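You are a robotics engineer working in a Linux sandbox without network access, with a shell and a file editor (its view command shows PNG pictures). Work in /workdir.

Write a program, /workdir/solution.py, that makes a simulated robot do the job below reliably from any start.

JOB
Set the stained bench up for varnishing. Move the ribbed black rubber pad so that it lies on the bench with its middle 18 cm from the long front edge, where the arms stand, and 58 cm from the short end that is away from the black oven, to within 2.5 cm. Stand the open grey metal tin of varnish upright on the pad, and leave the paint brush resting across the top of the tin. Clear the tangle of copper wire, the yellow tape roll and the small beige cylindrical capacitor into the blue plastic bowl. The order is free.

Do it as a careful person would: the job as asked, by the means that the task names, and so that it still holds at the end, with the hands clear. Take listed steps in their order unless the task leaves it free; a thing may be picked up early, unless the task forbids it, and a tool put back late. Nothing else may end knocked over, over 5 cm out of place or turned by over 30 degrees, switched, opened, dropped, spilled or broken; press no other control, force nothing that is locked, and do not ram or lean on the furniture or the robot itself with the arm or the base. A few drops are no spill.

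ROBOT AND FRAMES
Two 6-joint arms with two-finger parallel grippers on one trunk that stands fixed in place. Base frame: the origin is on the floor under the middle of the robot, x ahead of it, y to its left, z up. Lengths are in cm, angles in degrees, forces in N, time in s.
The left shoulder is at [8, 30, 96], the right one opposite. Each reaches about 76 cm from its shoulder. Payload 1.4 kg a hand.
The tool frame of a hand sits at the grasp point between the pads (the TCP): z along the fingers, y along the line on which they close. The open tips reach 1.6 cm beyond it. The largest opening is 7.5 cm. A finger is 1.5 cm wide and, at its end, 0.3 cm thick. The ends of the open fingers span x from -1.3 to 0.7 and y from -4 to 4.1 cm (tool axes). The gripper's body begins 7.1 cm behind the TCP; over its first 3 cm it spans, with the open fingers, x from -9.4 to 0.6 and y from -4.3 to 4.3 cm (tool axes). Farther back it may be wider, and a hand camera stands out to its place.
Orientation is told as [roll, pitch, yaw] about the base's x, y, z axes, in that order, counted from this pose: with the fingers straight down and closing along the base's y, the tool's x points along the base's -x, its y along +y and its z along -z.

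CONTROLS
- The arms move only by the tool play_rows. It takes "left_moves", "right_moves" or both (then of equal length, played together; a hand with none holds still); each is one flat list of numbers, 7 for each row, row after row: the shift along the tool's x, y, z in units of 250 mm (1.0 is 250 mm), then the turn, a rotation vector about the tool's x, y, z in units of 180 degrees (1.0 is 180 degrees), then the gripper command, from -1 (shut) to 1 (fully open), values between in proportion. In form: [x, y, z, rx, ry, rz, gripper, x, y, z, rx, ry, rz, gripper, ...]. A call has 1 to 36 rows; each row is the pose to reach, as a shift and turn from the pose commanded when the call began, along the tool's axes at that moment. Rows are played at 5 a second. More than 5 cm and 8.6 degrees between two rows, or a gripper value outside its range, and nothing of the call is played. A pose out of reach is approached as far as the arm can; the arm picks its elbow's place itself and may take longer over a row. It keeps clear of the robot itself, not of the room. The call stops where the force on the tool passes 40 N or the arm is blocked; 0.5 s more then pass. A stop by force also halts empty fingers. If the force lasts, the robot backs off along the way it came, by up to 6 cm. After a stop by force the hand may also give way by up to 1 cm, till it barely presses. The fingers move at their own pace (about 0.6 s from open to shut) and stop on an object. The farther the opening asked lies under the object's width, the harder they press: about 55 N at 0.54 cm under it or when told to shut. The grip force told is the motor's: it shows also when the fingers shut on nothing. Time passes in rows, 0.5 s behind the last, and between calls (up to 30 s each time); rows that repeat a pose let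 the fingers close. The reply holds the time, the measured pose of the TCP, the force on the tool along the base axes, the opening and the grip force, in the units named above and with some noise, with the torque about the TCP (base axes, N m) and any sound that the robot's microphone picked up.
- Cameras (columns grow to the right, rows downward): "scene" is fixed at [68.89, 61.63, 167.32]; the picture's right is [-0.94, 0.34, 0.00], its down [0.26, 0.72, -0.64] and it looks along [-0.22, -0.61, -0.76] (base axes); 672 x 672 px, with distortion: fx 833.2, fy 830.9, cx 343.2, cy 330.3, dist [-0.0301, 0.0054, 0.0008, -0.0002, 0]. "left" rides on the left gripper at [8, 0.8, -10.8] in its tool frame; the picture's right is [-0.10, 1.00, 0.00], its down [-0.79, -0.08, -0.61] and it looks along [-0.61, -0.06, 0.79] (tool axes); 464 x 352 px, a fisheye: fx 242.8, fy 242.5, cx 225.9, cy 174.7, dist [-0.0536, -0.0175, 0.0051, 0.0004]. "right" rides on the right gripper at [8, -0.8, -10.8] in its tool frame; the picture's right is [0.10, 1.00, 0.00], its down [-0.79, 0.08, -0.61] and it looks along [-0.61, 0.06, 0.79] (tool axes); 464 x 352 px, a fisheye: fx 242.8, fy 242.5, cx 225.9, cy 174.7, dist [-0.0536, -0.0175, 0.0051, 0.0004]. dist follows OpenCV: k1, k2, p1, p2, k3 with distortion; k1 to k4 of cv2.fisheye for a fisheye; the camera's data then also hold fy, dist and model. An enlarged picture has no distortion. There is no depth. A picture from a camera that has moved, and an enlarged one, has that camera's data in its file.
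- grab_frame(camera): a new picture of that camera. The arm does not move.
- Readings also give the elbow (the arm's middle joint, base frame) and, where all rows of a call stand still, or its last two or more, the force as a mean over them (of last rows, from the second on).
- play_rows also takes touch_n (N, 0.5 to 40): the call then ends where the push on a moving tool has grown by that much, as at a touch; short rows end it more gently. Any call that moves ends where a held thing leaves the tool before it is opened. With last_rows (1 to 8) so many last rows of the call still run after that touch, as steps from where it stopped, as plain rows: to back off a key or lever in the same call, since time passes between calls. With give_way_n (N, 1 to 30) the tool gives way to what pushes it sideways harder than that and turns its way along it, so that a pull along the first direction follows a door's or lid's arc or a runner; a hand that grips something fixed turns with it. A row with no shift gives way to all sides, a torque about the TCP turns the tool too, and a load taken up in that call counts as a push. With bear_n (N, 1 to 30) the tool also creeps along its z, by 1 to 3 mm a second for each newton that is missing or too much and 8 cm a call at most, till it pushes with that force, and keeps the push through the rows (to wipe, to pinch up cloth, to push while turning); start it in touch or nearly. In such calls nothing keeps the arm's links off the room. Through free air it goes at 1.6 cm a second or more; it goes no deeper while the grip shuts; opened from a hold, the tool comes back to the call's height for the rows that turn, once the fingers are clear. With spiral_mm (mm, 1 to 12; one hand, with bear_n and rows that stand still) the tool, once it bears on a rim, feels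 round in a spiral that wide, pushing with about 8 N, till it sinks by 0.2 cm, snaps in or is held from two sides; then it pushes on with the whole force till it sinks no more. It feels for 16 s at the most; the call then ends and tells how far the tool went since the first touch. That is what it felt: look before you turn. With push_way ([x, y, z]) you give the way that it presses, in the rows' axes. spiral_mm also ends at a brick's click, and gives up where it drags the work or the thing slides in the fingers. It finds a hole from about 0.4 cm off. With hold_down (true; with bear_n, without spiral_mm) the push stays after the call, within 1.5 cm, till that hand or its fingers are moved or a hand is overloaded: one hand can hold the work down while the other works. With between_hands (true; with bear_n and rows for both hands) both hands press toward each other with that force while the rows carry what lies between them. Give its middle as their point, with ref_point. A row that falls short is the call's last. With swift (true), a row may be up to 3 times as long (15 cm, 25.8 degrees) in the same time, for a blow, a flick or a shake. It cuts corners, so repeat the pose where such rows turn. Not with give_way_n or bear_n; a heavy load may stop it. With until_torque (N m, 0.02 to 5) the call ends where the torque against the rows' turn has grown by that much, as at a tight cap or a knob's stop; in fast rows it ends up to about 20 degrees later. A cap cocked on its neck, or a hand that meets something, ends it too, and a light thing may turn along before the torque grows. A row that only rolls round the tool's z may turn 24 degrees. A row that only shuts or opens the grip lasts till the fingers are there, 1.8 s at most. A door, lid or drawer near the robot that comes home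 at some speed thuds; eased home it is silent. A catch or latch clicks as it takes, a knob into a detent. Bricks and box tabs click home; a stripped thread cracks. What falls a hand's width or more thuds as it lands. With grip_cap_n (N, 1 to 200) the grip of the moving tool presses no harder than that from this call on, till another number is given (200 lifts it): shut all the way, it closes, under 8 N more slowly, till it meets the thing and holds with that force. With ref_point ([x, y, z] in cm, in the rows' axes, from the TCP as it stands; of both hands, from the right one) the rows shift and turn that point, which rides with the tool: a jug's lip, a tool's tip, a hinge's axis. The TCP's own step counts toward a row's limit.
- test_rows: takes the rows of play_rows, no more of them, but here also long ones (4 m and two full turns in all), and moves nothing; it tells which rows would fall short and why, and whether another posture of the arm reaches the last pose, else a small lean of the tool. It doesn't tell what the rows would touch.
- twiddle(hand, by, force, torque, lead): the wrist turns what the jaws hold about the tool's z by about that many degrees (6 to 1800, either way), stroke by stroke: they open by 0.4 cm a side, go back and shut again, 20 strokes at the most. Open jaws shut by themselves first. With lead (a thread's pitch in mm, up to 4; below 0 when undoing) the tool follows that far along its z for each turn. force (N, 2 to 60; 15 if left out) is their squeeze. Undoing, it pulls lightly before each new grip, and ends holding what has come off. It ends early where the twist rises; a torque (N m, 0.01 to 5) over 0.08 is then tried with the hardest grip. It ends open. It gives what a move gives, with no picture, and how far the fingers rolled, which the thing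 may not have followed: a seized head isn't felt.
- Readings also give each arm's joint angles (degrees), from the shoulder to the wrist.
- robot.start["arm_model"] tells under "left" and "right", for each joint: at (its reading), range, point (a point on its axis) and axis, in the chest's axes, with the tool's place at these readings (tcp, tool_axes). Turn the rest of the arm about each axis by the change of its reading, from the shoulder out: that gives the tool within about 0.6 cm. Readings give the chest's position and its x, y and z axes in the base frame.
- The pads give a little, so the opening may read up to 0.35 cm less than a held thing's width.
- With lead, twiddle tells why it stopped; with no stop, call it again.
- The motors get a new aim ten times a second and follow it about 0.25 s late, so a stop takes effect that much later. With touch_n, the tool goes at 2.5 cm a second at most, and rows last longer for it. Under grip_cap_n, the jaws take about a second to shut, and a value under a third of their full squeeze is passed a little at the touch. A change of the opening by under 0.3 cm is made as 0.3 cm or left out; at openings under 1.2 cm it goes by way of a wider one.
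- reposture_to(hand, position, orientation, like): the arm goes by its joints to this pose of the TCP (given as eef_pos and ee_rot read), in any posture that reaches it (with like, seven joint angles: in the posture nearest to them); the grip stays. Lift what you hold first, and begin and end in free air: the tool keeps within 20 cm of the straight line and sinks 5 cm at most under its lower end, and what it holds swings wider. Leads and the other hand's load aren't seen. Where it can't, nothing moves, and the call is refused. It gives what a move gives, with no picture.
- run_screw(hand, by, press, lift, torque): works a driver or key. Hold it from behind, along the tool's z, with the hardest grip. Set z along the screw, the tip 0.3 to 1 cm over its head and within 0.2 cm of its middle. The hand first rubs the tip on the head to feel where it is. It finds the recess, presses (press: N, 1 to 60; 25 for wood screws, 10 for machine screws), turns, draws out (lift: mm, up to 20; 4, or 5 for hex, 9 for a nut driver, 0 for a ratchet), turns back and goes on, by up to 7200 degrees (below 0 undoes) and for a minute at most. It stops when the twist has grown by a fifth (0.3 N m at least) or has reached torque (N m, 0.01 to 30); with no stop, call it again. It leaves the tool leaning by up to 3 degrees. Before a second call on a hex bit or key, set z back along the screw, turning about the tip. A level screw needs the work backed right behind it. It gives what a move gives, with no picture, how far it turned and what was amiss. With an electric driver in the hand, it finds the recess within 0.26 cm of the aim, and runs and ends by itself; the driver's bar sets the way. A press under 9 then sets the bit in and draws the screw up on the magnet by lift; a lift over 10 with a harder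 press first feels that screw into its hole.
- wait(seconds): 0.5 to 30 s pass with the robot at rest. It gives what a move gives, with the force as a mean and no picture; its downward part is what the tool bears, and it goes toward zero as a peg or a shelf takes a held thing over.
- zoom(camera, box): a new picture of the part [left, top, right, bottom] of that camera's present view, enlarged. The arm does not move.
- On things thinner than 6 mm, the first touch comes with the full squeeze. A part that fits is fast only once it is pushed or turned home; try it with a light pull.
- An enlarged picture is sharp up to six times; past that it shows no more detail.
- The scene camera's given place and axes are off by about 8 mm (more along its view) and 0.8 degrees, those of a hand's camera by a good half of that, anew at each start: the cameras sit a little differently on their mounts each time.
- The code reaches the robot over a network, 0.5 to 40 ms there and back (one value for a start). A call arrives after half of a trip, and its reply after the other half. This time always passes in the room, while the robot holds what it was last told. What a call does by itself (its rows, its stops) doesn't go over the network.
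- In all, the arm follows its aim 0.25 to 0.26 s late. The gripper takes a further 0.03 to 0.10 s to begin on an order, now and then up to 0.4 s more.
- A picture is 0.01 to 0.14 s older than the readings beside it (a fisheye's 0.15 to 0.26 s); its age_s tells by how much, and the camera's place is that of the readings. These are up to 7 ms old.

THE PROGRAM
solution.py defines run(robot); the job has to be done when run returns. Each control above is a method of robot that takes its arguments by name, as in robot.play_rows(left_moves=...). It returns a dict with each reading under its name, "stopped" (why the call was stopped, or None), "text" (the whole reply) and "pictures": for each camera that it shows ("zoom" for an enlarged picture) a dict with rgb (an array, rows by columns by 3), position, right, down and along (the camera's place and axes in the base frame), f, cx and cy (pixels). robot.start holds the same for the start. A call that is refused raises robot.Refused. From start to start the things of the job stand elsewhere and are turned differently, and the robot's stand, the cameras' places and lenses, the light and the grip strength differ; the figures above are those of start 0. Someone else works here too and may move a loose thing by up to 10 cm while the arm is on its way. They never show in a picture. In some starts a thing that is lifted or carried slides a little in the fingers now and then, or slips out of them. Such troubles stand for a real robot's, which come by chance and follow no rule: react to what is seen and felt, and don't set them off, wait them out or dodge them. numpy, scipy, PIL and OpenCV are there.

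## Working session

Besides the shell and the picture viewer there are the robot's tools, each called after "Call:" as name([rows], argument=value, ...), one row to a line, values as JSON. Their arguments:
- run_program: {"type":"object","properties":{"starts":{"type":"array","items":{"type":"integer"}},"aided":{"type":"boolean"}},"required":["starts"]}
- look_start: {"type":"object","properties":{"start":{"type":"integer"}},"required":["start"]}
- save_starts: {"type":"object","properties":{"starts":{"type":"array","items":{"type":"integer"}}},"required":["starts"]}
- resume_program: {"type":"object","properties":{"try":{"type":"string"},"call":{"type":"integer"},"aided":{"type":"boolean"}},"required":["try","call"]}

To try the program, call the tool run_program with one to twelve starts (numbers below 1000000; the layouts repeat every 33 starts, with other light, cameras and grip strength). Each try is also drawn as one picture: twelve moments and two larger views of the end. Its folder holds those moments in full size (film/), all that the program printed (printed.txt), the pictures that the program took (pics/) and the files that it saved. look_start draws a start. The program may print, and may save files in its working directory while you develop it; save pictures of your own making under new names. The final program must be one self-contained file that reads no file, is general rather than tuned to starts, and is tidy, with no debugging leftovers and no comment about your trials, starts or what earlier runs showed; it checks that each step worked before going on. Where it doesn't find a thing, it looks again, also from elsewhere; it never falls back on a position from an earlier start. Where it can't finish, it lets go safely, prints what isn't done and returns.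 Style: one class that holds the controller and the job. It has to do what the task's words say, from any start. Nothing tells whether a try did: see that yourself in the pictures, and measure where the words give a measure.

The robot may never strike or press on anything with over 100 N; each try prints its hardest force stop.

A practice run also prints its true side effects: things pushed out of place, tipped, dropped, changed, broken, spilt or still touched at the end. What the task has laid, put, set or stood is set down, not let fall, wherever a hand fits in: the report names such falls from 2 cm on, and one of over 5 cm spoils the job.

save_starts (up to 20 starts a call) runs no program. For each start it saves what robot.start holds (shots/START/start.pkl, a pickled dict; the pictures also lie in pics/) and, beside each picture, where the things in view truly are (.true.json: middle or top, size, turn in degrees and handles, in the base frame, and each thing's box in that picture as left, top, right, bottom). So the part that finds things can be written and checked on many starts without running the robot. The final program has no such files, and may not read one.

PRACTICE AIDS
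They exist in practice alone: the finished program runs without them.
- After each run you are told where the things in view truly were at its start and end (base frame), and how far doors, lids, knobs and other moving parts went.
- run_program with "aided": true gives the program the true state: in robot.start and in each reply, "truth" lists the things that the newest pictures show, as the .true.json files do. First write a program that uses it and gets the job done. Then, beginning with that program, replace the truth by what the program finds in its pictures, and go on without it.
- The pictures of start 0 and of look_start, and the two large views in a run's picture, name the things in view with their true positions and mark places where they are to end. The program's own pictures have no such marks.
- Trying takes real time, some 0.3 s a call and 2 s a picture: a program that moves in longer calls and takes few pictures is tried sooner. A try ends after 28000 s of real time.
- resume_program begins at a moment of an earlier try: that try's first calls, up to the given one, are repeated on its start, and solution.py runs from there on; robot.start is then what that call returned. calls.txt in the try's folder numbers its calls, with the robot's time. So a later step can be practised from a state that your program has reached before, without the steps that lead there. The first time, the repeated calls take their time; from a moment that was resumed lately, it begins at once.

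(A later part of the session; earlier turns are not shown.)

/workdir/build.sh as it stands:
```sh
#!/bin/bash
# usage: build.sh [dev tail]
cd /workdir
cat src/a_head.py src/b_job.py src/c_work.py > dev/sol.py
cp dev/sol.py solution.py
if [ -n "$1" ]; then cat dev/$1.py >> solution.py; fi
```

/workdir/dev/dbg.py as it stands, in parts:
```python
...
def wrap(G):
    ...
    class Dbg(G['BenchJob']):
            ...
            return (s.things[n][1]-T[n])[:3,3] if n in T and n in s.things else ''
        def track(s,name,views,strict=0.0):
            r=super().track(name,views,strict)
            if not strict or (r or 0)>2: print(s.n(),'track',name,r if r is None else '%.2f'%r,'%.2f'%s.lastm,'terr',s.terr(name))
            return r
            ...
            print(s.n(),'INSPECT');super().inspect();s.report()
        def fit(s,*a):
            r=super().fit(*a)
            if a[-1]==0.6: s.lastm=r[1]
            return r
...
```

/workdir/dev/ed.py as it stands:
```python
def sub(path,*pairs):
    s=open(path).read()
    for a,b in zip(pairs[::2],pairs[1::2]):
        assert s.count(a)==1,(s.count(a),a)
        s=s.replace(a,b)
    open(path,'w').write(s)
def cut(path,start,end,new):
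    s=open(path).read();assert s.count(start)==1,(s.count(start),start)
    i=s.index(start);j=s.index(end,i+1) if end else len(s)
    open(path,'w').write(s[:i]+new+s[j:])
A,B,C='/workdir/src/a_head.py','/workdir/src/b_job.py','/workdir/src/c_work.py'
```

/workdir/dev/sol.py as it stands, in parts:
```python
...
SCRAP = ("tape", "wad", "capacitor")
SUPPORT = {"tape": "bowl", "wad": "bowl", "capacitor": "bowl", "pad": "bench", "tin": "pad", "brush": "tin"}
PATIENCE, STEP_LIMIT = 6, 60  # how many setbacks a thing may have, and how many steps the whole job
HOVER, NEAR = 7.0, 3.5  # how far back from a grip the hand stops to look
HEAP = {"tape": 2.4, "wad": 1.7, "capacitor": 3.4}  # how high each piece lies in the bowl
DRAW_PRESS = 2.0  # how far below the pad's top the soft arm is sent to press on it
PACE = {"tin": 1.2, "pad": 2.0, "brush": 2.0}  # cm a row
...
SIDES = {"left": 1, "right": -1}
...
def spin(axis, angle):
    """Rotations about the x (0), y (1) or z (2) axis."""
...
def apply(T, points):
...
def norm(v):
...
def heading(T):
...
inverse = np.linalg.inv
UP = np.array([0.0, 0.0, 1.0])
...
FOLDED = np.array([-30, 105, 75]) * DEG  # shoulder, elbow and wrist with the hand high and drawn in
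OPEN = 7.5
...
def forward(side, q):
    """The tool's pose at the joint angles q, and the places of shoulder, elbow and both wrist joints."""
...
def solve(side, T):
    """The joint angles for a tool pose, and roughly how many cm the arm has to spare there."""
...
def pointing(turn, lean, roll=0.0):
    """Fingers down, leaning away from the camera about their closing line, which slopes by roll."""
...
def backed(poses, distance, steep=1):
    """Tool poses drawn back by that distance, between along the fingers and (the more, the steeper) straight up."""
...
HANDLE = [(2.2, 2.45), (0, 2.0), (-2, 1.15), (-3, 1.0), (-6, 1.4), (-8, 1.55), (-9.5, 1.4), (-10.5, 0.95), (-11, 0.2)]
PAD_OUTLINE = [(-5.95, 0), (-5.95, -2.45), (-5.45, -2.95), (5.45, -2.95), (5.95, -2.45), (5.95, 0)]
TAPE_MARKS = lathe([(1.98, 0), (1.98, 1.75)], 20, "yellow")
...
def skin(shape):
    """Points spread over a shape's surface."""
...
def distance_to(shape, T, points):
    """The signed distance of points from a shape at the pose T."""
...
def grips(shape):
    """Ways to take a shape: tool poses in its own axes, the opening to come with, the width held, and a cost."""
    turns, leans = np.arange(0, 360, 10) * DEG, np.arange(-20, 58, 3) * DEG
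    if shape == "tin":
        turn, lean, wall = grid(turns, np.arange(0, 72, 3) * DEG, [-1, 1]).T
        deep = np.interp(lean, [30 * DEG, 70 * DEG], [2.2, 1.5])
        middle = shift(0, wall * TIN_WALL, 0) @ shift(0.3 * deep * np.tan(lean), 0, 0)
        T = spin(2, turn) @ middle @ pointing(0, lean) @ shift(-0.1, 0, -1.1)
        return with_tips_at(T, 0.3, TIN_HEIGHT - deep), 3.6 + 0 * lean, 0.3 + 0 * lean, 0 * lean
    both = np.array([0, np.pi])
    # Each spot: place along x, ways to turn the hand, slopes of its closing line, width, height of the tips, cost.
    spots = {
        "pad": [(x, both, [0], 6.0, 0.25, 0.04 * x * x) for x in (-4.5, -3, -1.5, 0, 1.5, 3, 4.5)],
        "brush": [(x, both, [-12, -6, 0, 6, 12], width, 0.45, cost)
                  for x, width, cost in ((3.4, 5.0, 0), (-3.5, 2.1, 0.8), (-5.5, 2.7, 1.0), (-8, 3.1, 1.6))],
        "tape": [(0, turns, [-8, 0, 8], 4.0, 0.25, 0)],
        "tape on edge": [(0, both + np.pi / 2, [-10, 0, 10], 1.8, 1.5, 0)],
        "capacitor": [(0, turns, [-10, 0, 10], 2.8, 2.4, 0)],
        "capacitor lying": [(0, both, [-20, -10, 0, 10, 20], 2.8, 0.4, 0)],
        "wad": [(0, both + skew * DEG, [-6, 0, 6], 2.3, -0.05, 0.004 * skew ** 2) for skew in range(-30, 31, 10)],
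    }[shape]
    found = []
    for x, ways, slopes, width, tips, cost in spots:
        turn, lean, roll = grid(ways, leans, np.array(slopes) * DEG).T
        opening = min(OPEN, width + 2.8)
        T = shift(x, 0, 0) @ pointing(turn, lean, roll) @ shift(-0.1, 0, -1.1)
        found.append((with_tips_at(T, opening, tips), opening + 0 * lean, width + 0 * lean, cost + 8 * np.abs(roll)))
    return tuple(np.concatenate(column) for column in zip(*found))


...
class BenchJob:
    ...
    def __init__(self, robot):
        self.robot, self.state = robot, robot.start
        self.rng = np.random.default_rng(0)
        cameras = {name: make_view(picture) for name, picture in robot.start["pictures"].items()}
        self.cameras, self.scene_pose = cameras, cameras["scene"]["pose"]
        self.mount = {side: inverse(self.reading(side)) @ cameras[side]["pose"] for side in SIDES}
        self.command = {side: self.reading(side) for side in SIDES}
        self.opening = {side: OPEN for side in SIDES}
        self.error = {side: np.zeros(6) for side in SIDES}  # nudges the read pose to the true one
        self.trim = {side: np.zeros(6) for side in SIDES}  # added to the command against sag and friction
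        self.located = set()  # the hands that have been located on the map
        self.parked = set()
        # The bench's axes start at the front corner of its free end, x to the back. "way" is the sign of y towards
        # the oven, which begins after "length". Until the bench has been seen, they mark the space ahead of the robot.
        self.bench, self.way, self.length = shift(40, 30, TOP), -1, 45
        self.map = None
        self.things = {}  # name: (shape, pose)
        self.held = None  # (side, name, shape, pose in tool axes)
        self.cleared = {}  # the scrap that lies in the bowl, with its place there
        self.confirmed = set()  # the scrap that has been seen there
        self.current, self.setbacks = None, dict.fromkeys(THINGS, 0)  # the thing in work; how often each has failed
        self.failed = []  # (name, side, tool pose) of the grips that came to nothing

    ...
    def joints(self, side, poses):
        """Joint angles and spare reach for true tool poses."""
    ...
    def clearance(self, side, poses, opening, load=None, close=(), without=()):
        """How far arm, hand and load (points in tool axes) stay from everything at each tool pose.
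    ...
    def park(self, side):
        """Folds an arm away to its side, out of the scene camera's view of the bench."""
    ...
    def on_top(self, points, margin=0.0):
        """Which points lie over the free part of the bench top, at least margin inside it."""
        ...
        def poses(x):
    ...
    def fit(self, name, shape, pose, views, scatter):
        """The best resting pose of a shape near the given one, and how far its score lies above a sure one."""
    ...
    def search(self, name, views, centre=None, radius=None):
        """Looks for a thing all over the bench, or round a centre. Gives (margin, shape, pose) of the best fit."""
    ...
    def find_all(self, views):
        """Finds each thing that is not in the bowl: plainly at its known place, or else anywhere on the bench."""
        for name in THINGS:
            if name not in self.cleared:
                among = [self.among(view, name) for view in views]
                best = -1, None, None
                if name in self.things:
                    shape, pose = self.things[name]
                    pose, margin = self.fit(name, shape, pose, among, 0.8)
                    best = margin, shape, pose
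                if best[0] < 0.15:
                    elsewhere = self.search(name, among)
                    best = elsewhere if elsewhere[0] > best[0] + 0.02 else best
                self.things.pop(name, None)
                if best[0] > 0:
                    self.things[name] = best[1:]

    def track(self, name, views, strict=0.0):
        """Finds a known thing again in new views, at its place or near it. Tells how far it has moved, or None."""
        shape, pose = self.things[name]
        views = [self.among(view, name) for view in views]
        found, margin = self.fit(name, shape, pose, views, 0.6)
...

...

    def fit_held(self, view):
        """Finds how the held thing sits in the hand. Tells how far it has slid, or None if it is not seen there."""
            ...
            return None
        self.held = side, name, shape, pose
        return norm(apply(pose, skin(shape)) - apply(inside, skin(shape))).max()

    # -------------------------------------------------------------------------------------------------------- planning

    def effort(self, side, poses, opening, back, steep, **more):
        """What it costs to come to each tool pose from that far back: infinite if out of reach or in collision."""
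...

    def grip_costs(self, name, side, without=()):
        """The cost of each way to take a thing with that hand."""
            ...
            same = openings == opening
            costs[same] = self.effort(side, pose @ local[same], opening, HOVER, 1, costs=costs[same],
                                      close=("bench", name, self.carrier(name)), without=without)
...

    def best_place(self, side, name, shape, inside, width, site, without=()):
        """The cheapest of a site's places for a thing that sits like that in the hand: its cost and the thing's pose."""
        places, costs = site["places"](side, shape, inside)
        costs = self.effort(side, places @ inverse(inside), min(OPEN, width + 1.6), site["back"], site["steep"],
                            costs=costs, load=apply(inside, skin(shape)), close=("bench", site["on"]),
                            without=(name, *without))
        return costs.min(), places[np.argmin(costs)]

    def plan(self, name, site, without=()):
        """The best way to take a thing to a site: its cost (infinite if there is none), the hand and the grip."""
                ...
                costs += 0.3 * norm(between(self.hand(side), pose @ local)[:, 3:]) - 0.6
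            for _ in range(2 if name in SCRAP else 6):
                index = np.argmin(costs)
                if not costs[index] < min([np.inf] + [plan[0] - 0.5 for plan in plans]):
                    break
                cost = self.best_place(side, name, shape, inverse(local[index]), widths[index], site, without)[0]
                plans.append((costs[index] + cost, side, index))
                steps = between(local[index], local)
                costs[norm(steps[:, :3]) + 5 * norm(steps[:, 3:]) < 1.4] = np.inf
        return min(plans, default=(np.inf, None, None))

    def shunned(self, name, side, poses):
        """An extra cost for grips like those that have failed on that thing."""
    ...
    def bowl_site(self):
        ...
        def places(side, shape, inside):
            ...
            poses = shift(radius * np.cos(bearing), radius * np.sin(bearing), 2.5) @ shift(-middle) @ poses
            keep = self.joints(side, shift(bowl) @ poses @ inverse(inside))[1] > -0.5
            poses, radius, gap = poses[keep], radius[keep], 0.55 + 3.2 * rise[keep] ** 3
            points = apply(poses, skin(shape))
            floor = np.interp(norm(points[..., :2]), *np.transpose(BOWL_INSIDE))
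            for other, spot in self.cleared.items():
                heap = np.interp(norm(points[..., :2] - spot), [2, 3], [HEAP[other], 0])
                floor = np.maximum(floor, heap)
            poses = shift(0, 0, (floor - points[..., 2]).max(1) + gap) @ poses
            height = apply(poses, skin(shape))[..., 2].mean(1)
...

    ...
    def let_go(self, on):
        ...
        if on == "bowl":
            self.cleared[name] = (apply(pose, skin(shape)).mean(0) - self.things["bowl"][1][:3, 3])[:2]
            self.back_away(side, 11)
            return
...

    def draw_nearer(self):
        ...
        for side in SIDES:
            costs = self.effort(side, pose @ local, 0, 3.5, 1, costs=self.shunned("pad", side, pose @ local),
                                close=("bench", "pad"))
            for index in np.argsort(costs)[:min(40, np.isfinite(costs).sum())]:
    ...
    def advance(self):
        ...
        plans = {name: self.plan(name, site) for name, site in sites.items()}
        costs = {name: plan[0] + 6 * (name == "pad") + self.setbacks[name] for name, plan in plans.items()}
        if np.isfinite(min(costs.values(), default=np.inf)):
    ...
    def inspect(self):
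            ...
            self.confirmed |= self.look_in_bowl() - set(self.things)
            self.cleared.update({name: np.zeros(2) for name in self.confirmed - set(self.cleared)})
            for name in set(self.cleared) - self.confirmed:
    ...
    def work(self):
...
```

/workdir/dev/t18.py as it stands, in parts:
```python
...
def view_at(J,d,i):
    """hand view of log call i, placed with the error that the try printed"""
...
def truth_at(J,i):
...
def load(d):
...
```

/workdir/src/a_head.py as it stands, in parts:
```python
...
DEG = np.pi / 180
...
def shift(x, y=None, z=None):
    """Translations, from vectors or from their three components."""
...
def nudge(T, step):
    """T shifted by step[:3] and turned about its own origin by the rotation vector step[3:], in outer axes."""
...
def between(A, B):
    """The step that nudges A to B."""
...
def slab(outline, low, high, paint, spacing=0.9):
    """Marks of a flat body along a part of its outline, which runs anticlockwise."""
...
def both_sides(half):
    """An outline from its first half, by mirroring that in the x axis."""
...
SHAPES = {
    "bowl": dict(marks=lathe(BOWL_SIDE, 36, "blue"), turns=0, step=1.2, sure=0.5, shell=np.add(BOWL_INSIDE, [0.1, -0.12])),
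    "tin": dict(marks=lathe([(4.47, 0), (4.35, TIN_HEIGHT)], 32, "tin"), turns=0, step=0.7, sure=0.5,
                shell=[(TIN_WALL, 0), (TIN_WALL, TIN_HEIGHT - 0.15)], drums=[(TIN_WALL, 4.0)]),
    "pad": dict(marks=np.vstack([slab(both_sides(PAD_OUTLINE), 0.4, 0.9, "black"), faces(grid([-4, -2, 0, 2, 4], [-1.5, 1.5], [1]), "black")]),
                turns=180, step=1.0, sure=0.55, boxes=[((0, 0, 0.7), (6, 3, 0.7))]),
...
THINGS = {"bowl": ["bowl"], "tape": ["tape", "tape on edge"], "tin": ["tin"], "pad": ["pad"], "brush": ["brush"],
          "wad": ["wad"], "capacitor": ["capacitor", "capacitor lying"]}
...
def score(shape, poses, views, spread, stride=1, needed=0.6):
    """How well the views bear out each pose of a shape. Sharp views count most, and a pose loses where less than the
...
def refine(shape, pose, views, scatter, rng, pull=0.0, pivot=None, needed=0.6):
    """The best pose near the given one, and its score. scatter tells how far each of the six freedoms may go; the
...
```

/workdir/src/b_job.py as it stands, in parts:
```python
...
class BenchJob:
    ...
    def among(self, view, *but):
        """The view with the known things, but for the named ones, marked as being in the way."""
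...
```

View /workdir/dev/a.png

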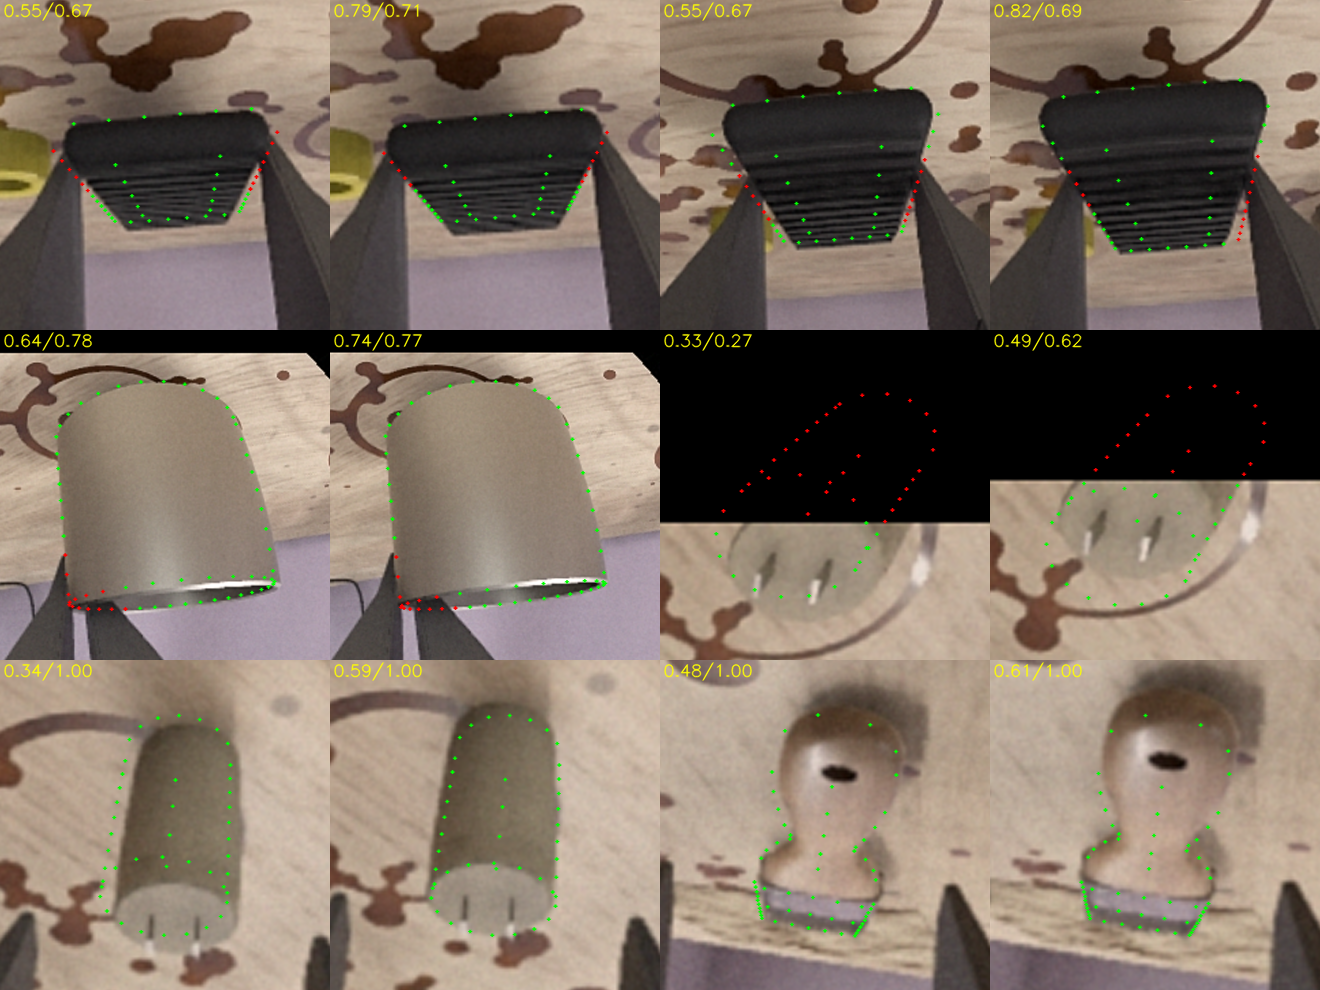

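```bash
cd /workdir && cat > dev/t19.py <<'E'
import sys;sys.path.insert(0,'/workdir/dev')
from t18 import *
d='runs/010_start0';J=load(d);cases=[]
T=truth_at(J,34);cases.append((shift(-.17,.08,0)@T['pad'],[J.among(v,'pad') for v in J.views[:1]]))
for i in (127,131,141,144,163,172,204):
    T=truth_at(J,i);J.things={n:(n,T[n]) for n in THINGS};cases.append((shift(-.2,.1,0)@T['pad'],[J.among(view_at(J,d,i),'pad')]))
def model(hx,hy,r,lo,hi,inset):
    def out(hx,hy,r):
        a=np.linspace(0,np.pi/2,4)
        return both_sides([(-hx,0)]+[(-hx+r-r*np.cos(t),-hy+r-r*np.sin(t)) for t in a]+[(hx-r+r*np.sin(t),-hy+r-r*np.cos(t)) for t in a]+[(hx,0)])
    A=slab(out(hx,hy,r),lo,hi,'black');B=slab(out(hx-inset,hy-inset,r),lo,hi,'black')
    return np.float32(np.vstack([A[:len(A)//2],B[len(B)//2:]]))
rng=np.random.default_rng(0);D=[rng.normal(0,1,(150,6))*[.1,.1,.08,0,0,.6*DEG] for c in cases]
def val(p):
    SHAPES['pad']['marks']=model(*p)
    return np.mean([score('pad',nudge(P,dd),v,.12).max() for (P,v),dd in zip(cases,D)])
p=np.array([5.95,2.95,.5,.4,.9,0]);b=val(p);print(b)
for s in (.2,.1,.1,.05):
    for k in range(6):
        for sg in (1,-1):
            while True:
                q=p.copy();q[k]+=sg*s;v=val(q)
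                if v>b+1e-4 and q.min()>=0: p,b=q,v
                else: break
    print(p,b)
SHAPES['pad']['marks']=model(*p)
for P,v in cases[1:]:
    Q,r=refine('pad',P,v,[0.5,.5,.5,1.5*DEG,3*DEG,1.5*DEG],J.rng,.003);print(between(P,Q)[:3],between(P,Q)[3:]/DEG,r)
E
python3 dev/t19.py
```

```text
0.7279766128373112
[5.75 2.75 0.7  0.4  0.9  0.  ] 0.7887323665259487
[5.75 2.75 0.7  0.4  0.9  0.  ] 0.7887323665259487
[5.75 2.75 0.7  0.4  0.9  0.  ] 0.7887323665259487
[5.75 2.75 0.7  0.4  0.95 0.  ] 0.7888622856882905
[-0.82 -0.01  0.46] [ 0.07 -0.61 -0.09] 0.8933666927946938
[-0.75 -0.03  0.3 ] [ 0.32 -1.02  0.16] 0.8860466712050967
[ 0.93 -0.09 -0.2 ] [-0.4  -1.96 -0.31] 0.8547155329814324
[ 0.68 -0.01  0.14] [ 1.35  0.98 -0.55] 0.8597943232609675
[-0.76  0.03  0.38] [0.18 0.03 0.3 ] 0.894371638695399
[ 0.37  0.16 -0.09] [-0.55 -3.03  0.39] 0.8229328909128144
[ 0.24 -0.02 -0.35] [-0.43 -0.07 -0.65] 0.7784542193015417
```

```bash
cd /workdir && python3 - <<'E'
import sys;sys.path.insert(0,'dev')
from ed import *
sub(A,'PAD_OUTLINE = [(-5.95, 0), (-5.95, -2.45), (-5.45, -2.95), (5.45, -2.95), (5.95, -2.45), (5.95, 0)]',
'PAD_OUTLINE = [(-5.85, 0), (-5.85, -2.2), (-5.6, -2.65), (-5.15, -2.85), (5.15, -2.85), (5.6, -2.65), (5.85, -2.2),\n               (5.85, 0)]',
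'HEAP = {"tape": 2.4, "wad": 1.7, "capacitor": 3.4}  # how high each piece lies in the bowl\n','SLIDE = {"tin": 0.9, "pad": 1.8, "brush": 1.5}  # the least slide in the fingers that a hand\'s picture shows reliably\n',
'''for x, width, cost in ((3.4, 5.0, 0), (-3.5, 2.1, 0.8), (-5.5, 2.7, 1.0), (-8, 3.1, 1.6))],''',
'''for x, width, cost in ((3.2, 5.0, 0), (4.8, 5.0, 0.6), (7, 5.0, 3), (-3, 2.0, 4), (-8, 3.1, 8))],''',
'''[(0, both + skew * DEG, [-6, 0, 6], 2.3, -0.05, 0.004 * skew ** 2) for skew in range(-30, 31, 10)],''',
'''[(0, both + skew * DEG, [-6, 0, 6], 2.3, -0.05, 0.01 * skew ** 2) for skew in range(-30, 31, 10)],''',
'''        T = shift(x, 0, 0) @ pointing(turn, lean, roll) @ shift(-0.1, 0, -1.1)
''','''        T = shift(x, 0, 0) @ pointing(turn, lean, roll) @ shift(-0.1, 0, -0.6 if shape == "wad" else -1.1)
''')
cut(C,'    def track(self','    def fit_held','''    def track(self, name, views):
        """Finds a known thing again in new views, at its place or plainly near it. Tells how far it has moved; None
        if the views leave that in doubt."""
        shape, pose = self.things[name]
        views = [self.among(view, name) for view in views]
        (found, margin), new_shape = self.fit(name, shape, pose, views, 0.6), shape
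        if margin < 0.1:
            elsewhere = self.search(name, views, pose[:3, 3], 13)
            if elsewhere[0] > margin + 0.05:
                margin, new_shape, found = elsewhere
                margin -= PLAIN
        if margin < 0:
            return None
        turns = SHAPES[new_shape]["turns"] * DEG
        if turns:
            found = found @ spin(2, turns * np.round((heading(pose) - heading(found)) / turns))
        if name == "wad" and norm(between(pose, found)[:3]) < 1.5:
            found = shift(found[:3, 3]) @ spin(2, heading(pose))  # only enlarged scene views show its turn
        self.things[name] = new_shape, found
        step = between(pose, found)
        return norm(step[:3]) + norm(step[3:]) * SHAPES[shape]["size"] + 10 * (new_shape != shape)

    def unchanged(self, views, name, place):
        """Whether the named thing (if any) and the others round a place are still where they were thought to be."""
        moved = self.track(name, views) if name else 0
        if moved is None:
            raise RuntimeError(f"the {name} is not where it was")
        for other, (shape, pose) in list(self.things.items()):
            if other != name and norm((pose[:3, 3] - place)[:2]) < 24 + SHAPES[shape]["size"]:
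                distance = self.track(other, views)
                if distance is None or distance < 2:
                    self.things[other] = shape, pose
                else:
                    moved = max(moved, distance)
        return moved < 2

''')
sub(C,'''        self.held = side, name, shape, pose
        return norm(apply(pose, skin(shape)) - apply(inside, skin(shape))).max()
''','''        slid = norm(apply(pose, skin(shape)) - apply(inside, skin(shape))).max()
        if slid < SLIDE[name]:
            return 0
        self.held = side, name, shape, pose
        return slid
''')
cut(C,'    def effort(self','    def grip_costs','''    def strain(self, side, poses, back, steep):
        """How awkward it is for the arm to come to each tool pose from that far back: infinite if out of reach."""
        spare = np.minimum(self.joints(side, poses)[1], self.joints(side, backed(poses, back, steep))[1] + 0.2)
        lean = np.arccos(np.clip(-poses[..., 2, 2], -1, 1))
        return np.where(spare > 0.6, 2 * np.exp(-np.abs(spare) / 1.5) + ((lean - 15 * DEG) / (35 * DEG)) ** 2, np.inf)

    def effort(self, side, poses, costs, opening, back, steep, **more):
        """The given costs of tool poses, plus the strain and the risk of touching something on the way in."""
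        costs = costs + self.strain(side, poses, back, steep)
        best = np.argsort(costs)[:min(1500, np.isfinite(costs).sum())]
        room = np.zeros(len(poses))
        if len(best):
            room[best] = np.min([self.clearance(side, backed(poses[best], back * part, steep), opening, **more)
                                 for part in ((0, 0.3, 0.6, 1) if back > 4 else (0, 1))], axis=0)
        return np.where(room > 0.35, costs + 5 * np.exp(-np.abs(room) / 0.9), np.inf)

''')
sub(C,'''self.effort(side, pose @ local[same], opening, HOVER, 1, costs=costs[same],''','''self.effort(side, pose @ local[same], costs[same], opening, HOVER, 1,''',
'''        costs = self.effort(side, places @ inverse(inside), min(OPEN, width + 1.6), site["back"], site["steep"],
                            costs=costs, load=apply(inside, skin(shape)), close=("bench", site["on"]),
                            without=(name, *without))
''','''        costs = self.effort(side, places @ inverse(inside), costs, min(OPEN, width + 1.6), site["back"], site["steep"],
                            load=apply(inside, skin(shape)), close=("bench", site["on"]), without=(name, *without))
''',
'''            costs = self.effort(side, pose @ local, 0, 3.5, 1, costs=self.shunned("pad", side, pose @ local),
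''','''            costs = self.effort(side, pose @ local, self.shunned("pad", side, pose @ local), 0, 3.5, 1,
''',
'''            for _ in range(2 if name in SCRAP else 6):
                index = np.argmin(costs)
                if not costs[index] < min([np.inf] + [plan[0] - 0.5 for plan in plans]):
                    break
                cost = self.best_place(side, name, shape, inverse(local[index]), widths[index], site, without)[0]
                plans.append((costs[index] + cost, side, index))
                steps = between(local[index], local)
                costs[norm(steps[:, :3]) + 5 * norm(steps[:, 3:]) < 1.4] = np.inf
''','''            hopes, usable = costs.copy(), np.isfinite(costs)
            if site["on"] != "bowl" and usable.any():
                places, extra = site["places"](side, shape, None)
                some = self.rng.permutation(np.argsort(extra)[:1500])[:150]
                strain = self.strain(side, places[some] @ local[usable, None], site["back"], site["steep"])
                hopes[usable] += (strain + extra[some]).min(1)
            for _ in range(2 if site["on"] == "bowl" else 10):
                index = np.argmin(hopes)
                if not hopes[index] < min([np.inf] + [plan[0] - 0.5 for plan in plans]):
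                    break
                cost = self.best_place(side, name, shape, inverse(local[index]), widths[index], site, without)[0]
                plans.append((costs[index] + cost, side, index))
                steps = between(local[index], local)
                hopes[norm(steps[:, :3]) + 5 * norm(steps[:, 3:]) < 1.4] = np.inf
''',
'''            for other, spot in self.cleared.items():
                heap = np.interp(norm(points[..., :2] - spot), [2, 3], [HEAP[other], 0])
                floor = np.maximum(floor, heap)
''','''            for top in self.cleared.values():
                floor = np.maximum(floor, np.interp(norm(points[..., :2] - top[:2]), [2, 3], [top[2], 0]))
''',
'''            self.cleared[name] = (apply(pose, skin(shape)).mean(0) - self.things["bowl"][1][:3, 3])[:2]
''','''            points = apply(pose, skin(shape)) - self.things["bowl"][1][:3, 3]
            self.cleared[name] = np.r_[points.mean(0)[:2], min(points[:, 2].max() - 0.6, np.ptp(points[:, 2]) + 1.5)]
''',
'{name: np.zeros(2) for name in','{name: 2.5 * UP for name in',
'plan[0] + 6 * (name == "pad") + self.setbacks[name]','plan[0] + LATER.get(name, 0) + self.setbacks[name]')
sub(A,'PATIENCE, STEP_LIMIT','''LATER = {"pad": 6, "capacitor": 8}  # the cost of doing a thing before the flat scrap
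PLAIN = 0.15  # how far above a sure score a fit needs no second thought
PATIENCE, STEP_LIMIT''')
sub(B,'if best[0] < 0.15:','if best[0] < PLAIN:','# the scrap that lies in the bowl, with its place there','# the scrap that lies in the bowl, with the place of its top there')
sub('dev/dbg.py',"""        def track(s,name,views,strict=0.0):
            r=super().track(name,views,strict)
            if not strict or""","""        def unchanged(s,views,name,place):
            s.main_name=name;r=super().unchanged(views,name,place);s.main_name=0;return r
        main_name=0
        def track(s,name,views):
            r=super().track(name,views)
            if s.main_name in(0,name) or""","def fit(s,*a):\n","def fit(s,*a):\n")
E
./build.sh rec
cat > dev/sim.py <<'E'
"""kinematic dry run of the whole job from true positions"""
import sys;sys.path.insert(0,'/workdir/dev')
import sol,pickle,json,tr,time,numpy as np,io,contextlib
from sol import *
np.set_printoptions(precision=1,suppress=True,linewidth=200)
def truth(i):
    T={}
    for k in (i,i+33,i-33):
        for c in ['scene','left','right']:
            try:
                for a,b in tr.poses(json.load(open(f'/workdir/shots/{k}/pics/000_{c}.true.json'))['things']).items(): T.setdefault(a,b)
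            except FileNotFoundError: pass
    T.setdefault('bowl',shift(*{5:(52,-8),13:(55,-10),24:(56,-12)}.get(i,(50,-20)),90))
    return T
class Rob:
    Refused=ZeroDivisionError
class Sim(BenchJob):
    def __init__(s,i,seed=None):
        r=Rob();r.start=pickle.load(open(f'/workdir/shots/{i}/start.pkl','rb'));super().__init__(r);s.state=dict(s.state)
        T=truth(i);s.bench=T['bench'];s.length=93.5;s.map={'a':1};s.located=set(SIDES);s.notes=[];s.minroom=9
        s.things={n:(n,T[n]) for n in THINGS};s.at={x:s.reading(x) for x in SIDES}
        s.error={'left':np.r_[-.3,.8,-.65,np.array([1.9,2.5,-.6])*DEG],'right':np.r_[.1,-.2,-.7,np.array([-1,2,-1.3])*DEG]}
        if seed is not None:
            g=np.random.default_rng(seed+100*i)
            for _ in range(200):
                n=list(THINGS)[g.integers(7)];a=g.uniform(0,6.3);P=shift(*(g.uniform(5,10)*np.array([np.cos(a),np.sin(a),0])))@T[n];pts=apply(P,skin(n))
                if s.on_top(pts,1).all() and all(distance_to(m,T[m],pts).min()>1 and distance_to(n,P,apply(T[m],skin(m))).min()>1 for m in THINGS if m!=n):
                    s.things[n]=n,P;s.notes.append('[%s %s]'%(n,P[:2,3]));break
        for x in SIDES: s.at[x]=forward(x,np.r_[SIDES[x]*90*DEG,FOLDED,0,0])[0];s.command[x]=s.at[x];s.parked.add(x)
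    def reading(s,side): return s.at[side] if hasattr(s,'at') else super().reading(side)
    def play(s,side,commands,openings,**k):
        commands=nudge(commands,-s.trim[side])
        sp=solve(side,commands)[1].min()
        if sp<-.5: s.notes.append('REACH%.1f'%sp)
        s.at[side]=commands[-1];s.command[side]=nudge(commands[-1],s.trim[side]);s.opening[side]=openings[-1]
        if k.get('grip_cap_n'): s.state[side+'_gripper_width']=s.w
        elif not(s.held and openings[-1]==0): s.state[side+'_gripper_width']=openings[-1]
    def settle(s,*a,**k): pass
    def survey(s): pass
    def inspect(s):
        for x in SIDES: s.park(x)
    def hand_look(s,side): return {'a':1}
    def scene_look(s,*a): return {'a':1}
    def track(s,*a): return 0
    def fit_held(s,v): return 0
    def carry_out(s,name,site,plan):
        sh,P=s.things[name];g=grips(sh);s.w=g[2][plan[2]];T=P@g[0][plan[2]]
        x=' x%.0f'%(g[0][plan[2]]@[0,0,1.1,1])[0] if name in('brush','pad') else ''
        s.notes.append('%s%s>%s %s %.0f° %.1f'%(name[:3],x,site['on'][:3] if site['back']>5 or len(site['places'](0,0,0)[0])<99 else 'ASIDE',plan[1][0].upper(),np.arccos(-T[2,2])/DEG,plan[0]))
        super().carry_out(name,site,plan)
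    def draw_nearer(s):
        a=s.things['pad'][1];super().draw_nearer();s.notes.append('DRAW %s'%(s.things['pad'][1]-a)[:2,3])
def go(a):
    i,seed=a;t=time.time();J=Sim(i,seed);f=io.StringIO()
    with contextlib.redirect_stdout(f): J.work()
    msg=[l for l in f.getvalue().split('\n') if l and 'is set up' not in l]
    return '%2d %3.0fs %s%s'%(i,time.time()-t,' | '.join(J.notes),'\n      !! '+'; '.join(dict.fromkeys(msg)) if msg else '')
if __name__=='__main__':
    from multiprocessing import Pool
    L=eval(sys.argv[1]);seeds=eval(sys.argv[2]) if len(sys.argv)>2 else [None]
    with Pool(2) as p:
        for r in p.imap(go,[(i,x) for x in seeds for i in L]): print(r,flush=True)
E
export OMP_NUM_THREADS=1 OPENBLAS_NUM_THREADS=1; timeout 570 python3 dev/sim.py "range(33)"
```

```text
 0  28s pad x4>ben L 40° 2.8 | tap>bow R 43° 8.5 | wad>bow R 37° 11.8 | cap>bow R 37° 6.8 | tin>pad L 42° 2.1 | bru x3>tin L 37° 3.9multiprocessing.pool.RemoteTraceback: 
"""
Traceback (most recent call last):
  File "/workdir/dev/sim.py", line 55, in go
    with contextlib.redirect_stdout(f): J.work()
                                        ~~~~~~^^
  File "/workdir/dev/sol.py", line 1622, in work
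    if not self.attempt(self.advance):
           ~~~~~~~~~~~~^^^^^^^^^^^^^^
  File "/workdir/dev/sol.py", line 1610, in attempt
    step()
    ~~~~^^
  File "/workdir/dev/sol.py", line 1538, in advance
    plans = {name: self.plan(name, site) for name, site in sites.items()}
                   ~~~~~~~~~^^^^^^^^^^^^
  File "/workdir/dev/sol.py", line 1253, in plan
    cost = self.best_place(side, name, shape, inverse(local[index]), widths[index], site, without)[0]
           ~~~~~~~~~~~~~~~^^^^^^^^^^^^^^^^^^^^^^^^^^^^^^^^^^^^^^^^^^^^^^^^^^^^^^^^^^^^^^^^^^^^^^^^
  File "/workdir/dev/sol.py", line 1232, in best_place
    return costs.min(), places[np.argmin(costs)]
           ~~~~~~~~~^^
ValueError: zero-size array to reduction operation minimum which has no identity
"""

The above exception was the direct cause of the following exception:

Traceback (most recent call last):
  File "/workdir/dev/sim.py", line 62, in <module>
    for r in p.imap(go,[(i,x) for x in seeds for i in L]): print(r,flush=True)
             ~~~~~~^^^^^^^^^^^^^^^^^^^^^^^^^^^^^^^^^^^^^^
ValueError: zero-size array to reduction operation minimum which has no identity
```

```bash
cd /workdir && python3 - <<'E'
import sys;sys.path.insert(0,'dev')
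from ed import *
sub(C,'''        places, costs = site["places"](side, shape, inside)
''','''        places, costs = site["places"](side, shape, inside)
        if not len(places):
            return np.inf, None
''','''            keep = self.joints(side, shift(bowl) @ poses @ inverse(inside))[1] > -0.5
''','''            keep = np.flatnonzero(self.joints(side, shift(bowl) @ poses @ inverse(inside))[1] > -0.5)[:15000]
''','''            if site["on"] != "bowl" and usable.any():
                places, extra = site["places"](side, shape, None)
                some = self.rng.permutation(np.argsort(extra)[:1500])[:150]
                strain = self.strain(side, places[some] @ local[usable, None], site["back"], site["steep"])
                hopes[usable] += (strain + extra[some]).min(1)
''','''            if site["on"] != "bowl" and usable.any():
                places, extra = site["places"](side, shape, None)
                some = self.rng.permutation(np.argsort(extra)[:1500])[:150]
                strain = self.strain(side, places[some] @ local[usable, None], site["back"], site["steep"])
                hopes[usable] += (strain + extra[some]).min(1, initial=np.inf)
''')
E
./build.sh rec; export OMP_NUM_THREADS=1 OPENBLAS_NUM_THREADS=1; timeout 575 python3 dev/sim.py "range(1,33)"
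```

```text
 1  27s wad>bow R 16° 6.3 | pad x1>ben R 31° 1.1 | tap>bow R 19° 7.7 | tap>bow R 16° 8.7 | cap>bow R 40° 8.5 | tin>pad L 48° 2.5 | bru x3>tin L 37° 2.4
      !! Setback: no room to set the tape down
 2  19s tap>bow R 16° 4.8 | cap>bow R 34° 6.0 | tin>ASIDE L 30° 2.0 | wad>bow L 37° 13.3 | DRAW [-10.3   1.7] | pad x4>ben L 46° 3.8 | tin>pad L 36° 0.9 | bru x3>tin L 37° 1.6
 3 293s pad x-0>ben R 37° 5.0 | tap>ASIDE R 40° 2.8 | wad>ASIDE R 31° 2.3 | cap>bow R 25° 11.1 | cap>bow R 19° 11.1 | tap>ASIDE R 34° 3.8 | wad>ASIDE R 31° 3.2 | tap>ASIDE R 37° 2.3 | cap>bow R 19° 10.5 | wad>ASIDE R 25° 3.0 | tap>ASIDE R 34° 2.5 | wad>ASIDE R 28° 2.2 | tap>ASIDE R 34° 2.5 | wad>ASIDE R 31° 2.8 | cap>bow R 19° 10.2 | tap>ASIDE R 22° 2.9 | wad>ASIDE R 34° 2.5 | tap>ASIDE R 25° 2.1 | wad>ASIDE R 34° 2.7 | cap>bow R 19° 10.6 | cap>bow R 19° 10.7 | tap>ASIDE R 31° 3.0 | wad>ASIDE R 31° 3.4 | tap>ASIDE R 28° 2.3 | wad>ASIDE R 31° 2.7 | tap>ASIDE R 25° 2.3 | wad>ASIDE R 34° 3.4 | tap>ASIDE R 25° 2.3 | wad>ASIDE R 34° 2.7 | tap>ASIDE R 31° 2.5 | wad>ASIDE R 34° 3.4 | tin>pad L 54° 3.5 | bru x-3>tin L 40° 5.6
      !! Setback: no room to set the capacitor down; Not done: the tape is not in its place.; Not done: the wad is not in its place.; Not done: the capacitor is not in its place.
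 4  28s tap>bow R 34° 6.8 | pad x3>ben L 43° 3.1 | wad>bow L 37° 13.6 | cap>bow R 43° 9.7 | tin>pad L 42° 2.0 | bru x3>tin L 34° 0.9
 5  40s tap>bow R 28° 5.8 | pad x1>ben L 25° 1.3 | wad>bow R 22° 8.7 | wad>bow R 19° 7.4 | cap>bow R 43° 8.6 | tin>pad L 51° 3.0 | bru x3>tin L 37° 1.4
      !! Setback: no room to set the wad down
 6  18s tap>bow R 19° 7.1 | cap>bow R 34° 8.9 | wad>bow R 37° 8.2 | tin>ASIDE L 36° 2.1 | pad x4>ben L 52° 9.7 | tin>pad L 36° 0.9 | bru x3>tin L 28° 2.0
 7  16s tap>bow R 19° 5.9 | cap>bow R 31° 8.2 | wad>bow R 10° 8.8 | DRAW [-10.4  -0.7] | pad x1>ben R 43° 2.4 | tin>pad L 69° 7.5 | bru x3>tin R 37° 1.5
 8  37s wad>bow R 34° 5.7 | tap>bow R 43° 7.1 | pad x1>ben L 40° 2.1 | cap>bow L 19° 8.3 | tin>pad L 42° 1.4 | bru x3>tin L 21° 2.8
 9  23s tap>bow R 19° 5.4 | wad>bow R 31° 5.6 | pad x3>ben R 37° 1.9 | cap>bow R 19° 7.2 | tin>pad R 45° 1.7 | bru x3>tin R 39° 4.3
10  28s tap>bow R 19° 5.0 | pad x4>ben R 43° 5.1 | wad>bow R 32° 12.2 | cap>bow R 40° 7.3 | tin>pad L 39° 1.6 | bru x3>tin L 37° 1.9
11  23s cap>bow R 43° 8.7 | wad>bow R 22° 9.9 | tap>bow R 46° 11.6
      !! Setback: the pad is out of reach; Not done: the pad is not in its place.; Not done: the tin is not in its place.; Not done: the brush is not in its place.
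12  24s tap>ASIDE R 40° 3.2 | cap>bow R 34° 13.2 | wad>bow R 31° 13.5 | tap>bow R 37° 13.7
      !! Setback: the pad is out of reach; Not done: the pad is not in its place.; Not done: the tin is not in its place.; Not done: the brush is not in its place.
13  96s tap>bow R 31° 7.6 | tap>bow R 19° 7.1 | pad x3>ben L 37° 2.3 | tap>bow R 19° 7.3 | tap>bow R 19° 7.3 | tap>bow R 19° 7.0 | wad>bow R 43° 15.2 | wad>bow L 37° 10.1 | cap>bow R 43° 9.3 | tin>pad L 33° 1.2 | bru x3>tin L 25° 0.5
      !! Setback: no room to set the tape down; Setback: no room to set the wad down
14  27s cap>bow L 22° 9.1 | tap>bow L 19° 11.1 | pad x3>ben L 49° 4.6 | wad>bow L 20° 12.2 | tin>pad L 33° 0.7
      !! Setback: no hand can take the brush to its place; Not done: the brush is not in its place.
15  21s tap>bow R 16° 5.2 | wad>bow R 25° 5.8 | pad x4>ben R 49° 5.5 | cap>bow R 31° 7.8 | tin>pad L 54° 3.6 | bru x3>tin L 37° 2.4
16  37s tap>bow R 25° 6.8 | wad>bow R 19° 8.1 | pad x1>ben L 40° 2.4 | wad>bow L 43° 16.8 | cap>bow R 49° 10.0 | tin>pad L 42° 2.0 | bru x3>tin L 31° 0.8
      !! Setback: no room to set the wad down
17  20s wad>bow R 16° 6.8 | tap>bow R 28° 8.3 | cap>bow R 25° 8.6 | DRAW [-10.3  -1.7] | pad x3>ben R 40° 3.0 | tin>pad R 36° 0.7 | bru x3>tin L 37° 2.4
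18  18s tap>bow R 22° 5.5 | wad>bow R 14° 8.5 | cap>bow R 25° 7.2 | DRAW [-10.4   0.8] | DRAW [-10.4   0.9] | pad x4>ben R 46° 3.7 | tin>pad R 48° 1.9 | bru x3>tin R 40° 3.1
19  23s tap>bow R 19° 5.0 | wad>bow R 26° 6.1 | cap>bow R 31° 6.8 | DRAW [-7.2 -0.7] | DRAW [-9.8  3.6] | DRAW [-10.3  -1.6] | pad x3>ben R 25° 1.1 | tin>pad L 51° 3.0 | bru x3>tin L 37° 1.0
20  30s tap>bow R 22° 7.3 | pad x3>ben L 46° 3.8 | cap>bow R 37° 9.1 | wad>bow R 37° 8.3 | tin>pad L 51° 2.9 | bru x3>tin L 34° 1.5
21  25s tap>bow R 28° 6.4 | pad x-0>ben R 46° 2.6 | wad>bow R 19° 7.6 | cap>bow R 19° 8.3 | wad>bow R 19° 7.5 | tin>pad L 45° 2.4 | bru x3>tin L 37° 3.9
      !! Setback: no room to set the wad down
22  22s tap>bow R 34° 5.9 | pad x1>ben R 31° 1.0 | wad>bow R 10° 8.1 | cap>bow R 43° 7.5 | tin>pad L 45° 2.2 | bru x3>tin L 43° 2.5
23  13s cap>bow L 16° 12.9 | tap>bow L 25° 13.7 | pad x1>ben L 40° 1.9 | wad>bow L 34° 14.9 | tin>pad L 42° 1.4 | bru x3>tin L 28° 0.8
24  35s cap>bow L 28° 10.2 | pad x4>ben L 43° 3.5 | cap>bow L 28° 9.4 | wad>bow L 19° 10.8 | tap>bow R 25° 11.6 | tin>pad L 42° 1.8 | bru x3>tin L 25° 0.3
      !! Setback: no room to set the capacitor down
25  23s wad>bow R 25° 6.2 | tap>bow R 46° 9.0 | cap>bow R 37° 8.1 | pad x4>ben L 52° 10.0 | tin>pad L 45° 1.6 | bru x3>tin L 21° 2.3
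26  15s cap>bow R 37° 9.3 | tap>bow R 28° 11.2 | pad x3>ben R 46° 2.6 | wad>bow R 34° 10.9 | tin>pad L 51° 3.1 | bru x3>tin L 46° 3.9
27  20s pad x1>ben R 37° 2.4 | cap>bow R 37° 8.1 | tap>bow R 19° 11.0 | wad>bow R 26° 12.2 | tin>pad L 48° 2.5 | bru x3>tin L 37° 2.0
28  35s tap>bow R 16° 7.9 | pad x1>ben R 37° 2.4 | tap>bow R 19° 7.5 | wad>bow R 19° 7.8 | cap>bow R 28° 8.8 | wad>bow R 19° 9.2 | tin>pad L 57° 4.1 | bru x3>tin L 37° 1.8
      !! Setback: no room to set the tape down; Setback: no room to set the wad down
29  33s wad>bow R 20° 5.0 | tap>bow R 28° 6.3 | pad x3>ben L 43° 2.8 | cap>bow L 25° 9.4 | tin>pad L 45° 1.9 | bru x3>tin L 28° 0.7
30  23s tap>bow R 31° 8.9 | wad>bow L 34° 14.0 | cap>bow R 40° 9.9 | DRAW [-4.   0.5] | DRAW [-4.   0.5] | pad x4>ben L 49° 5.7 | tin>pad L 33° 0.7 | bru x3>tin L 34° 1.4
```

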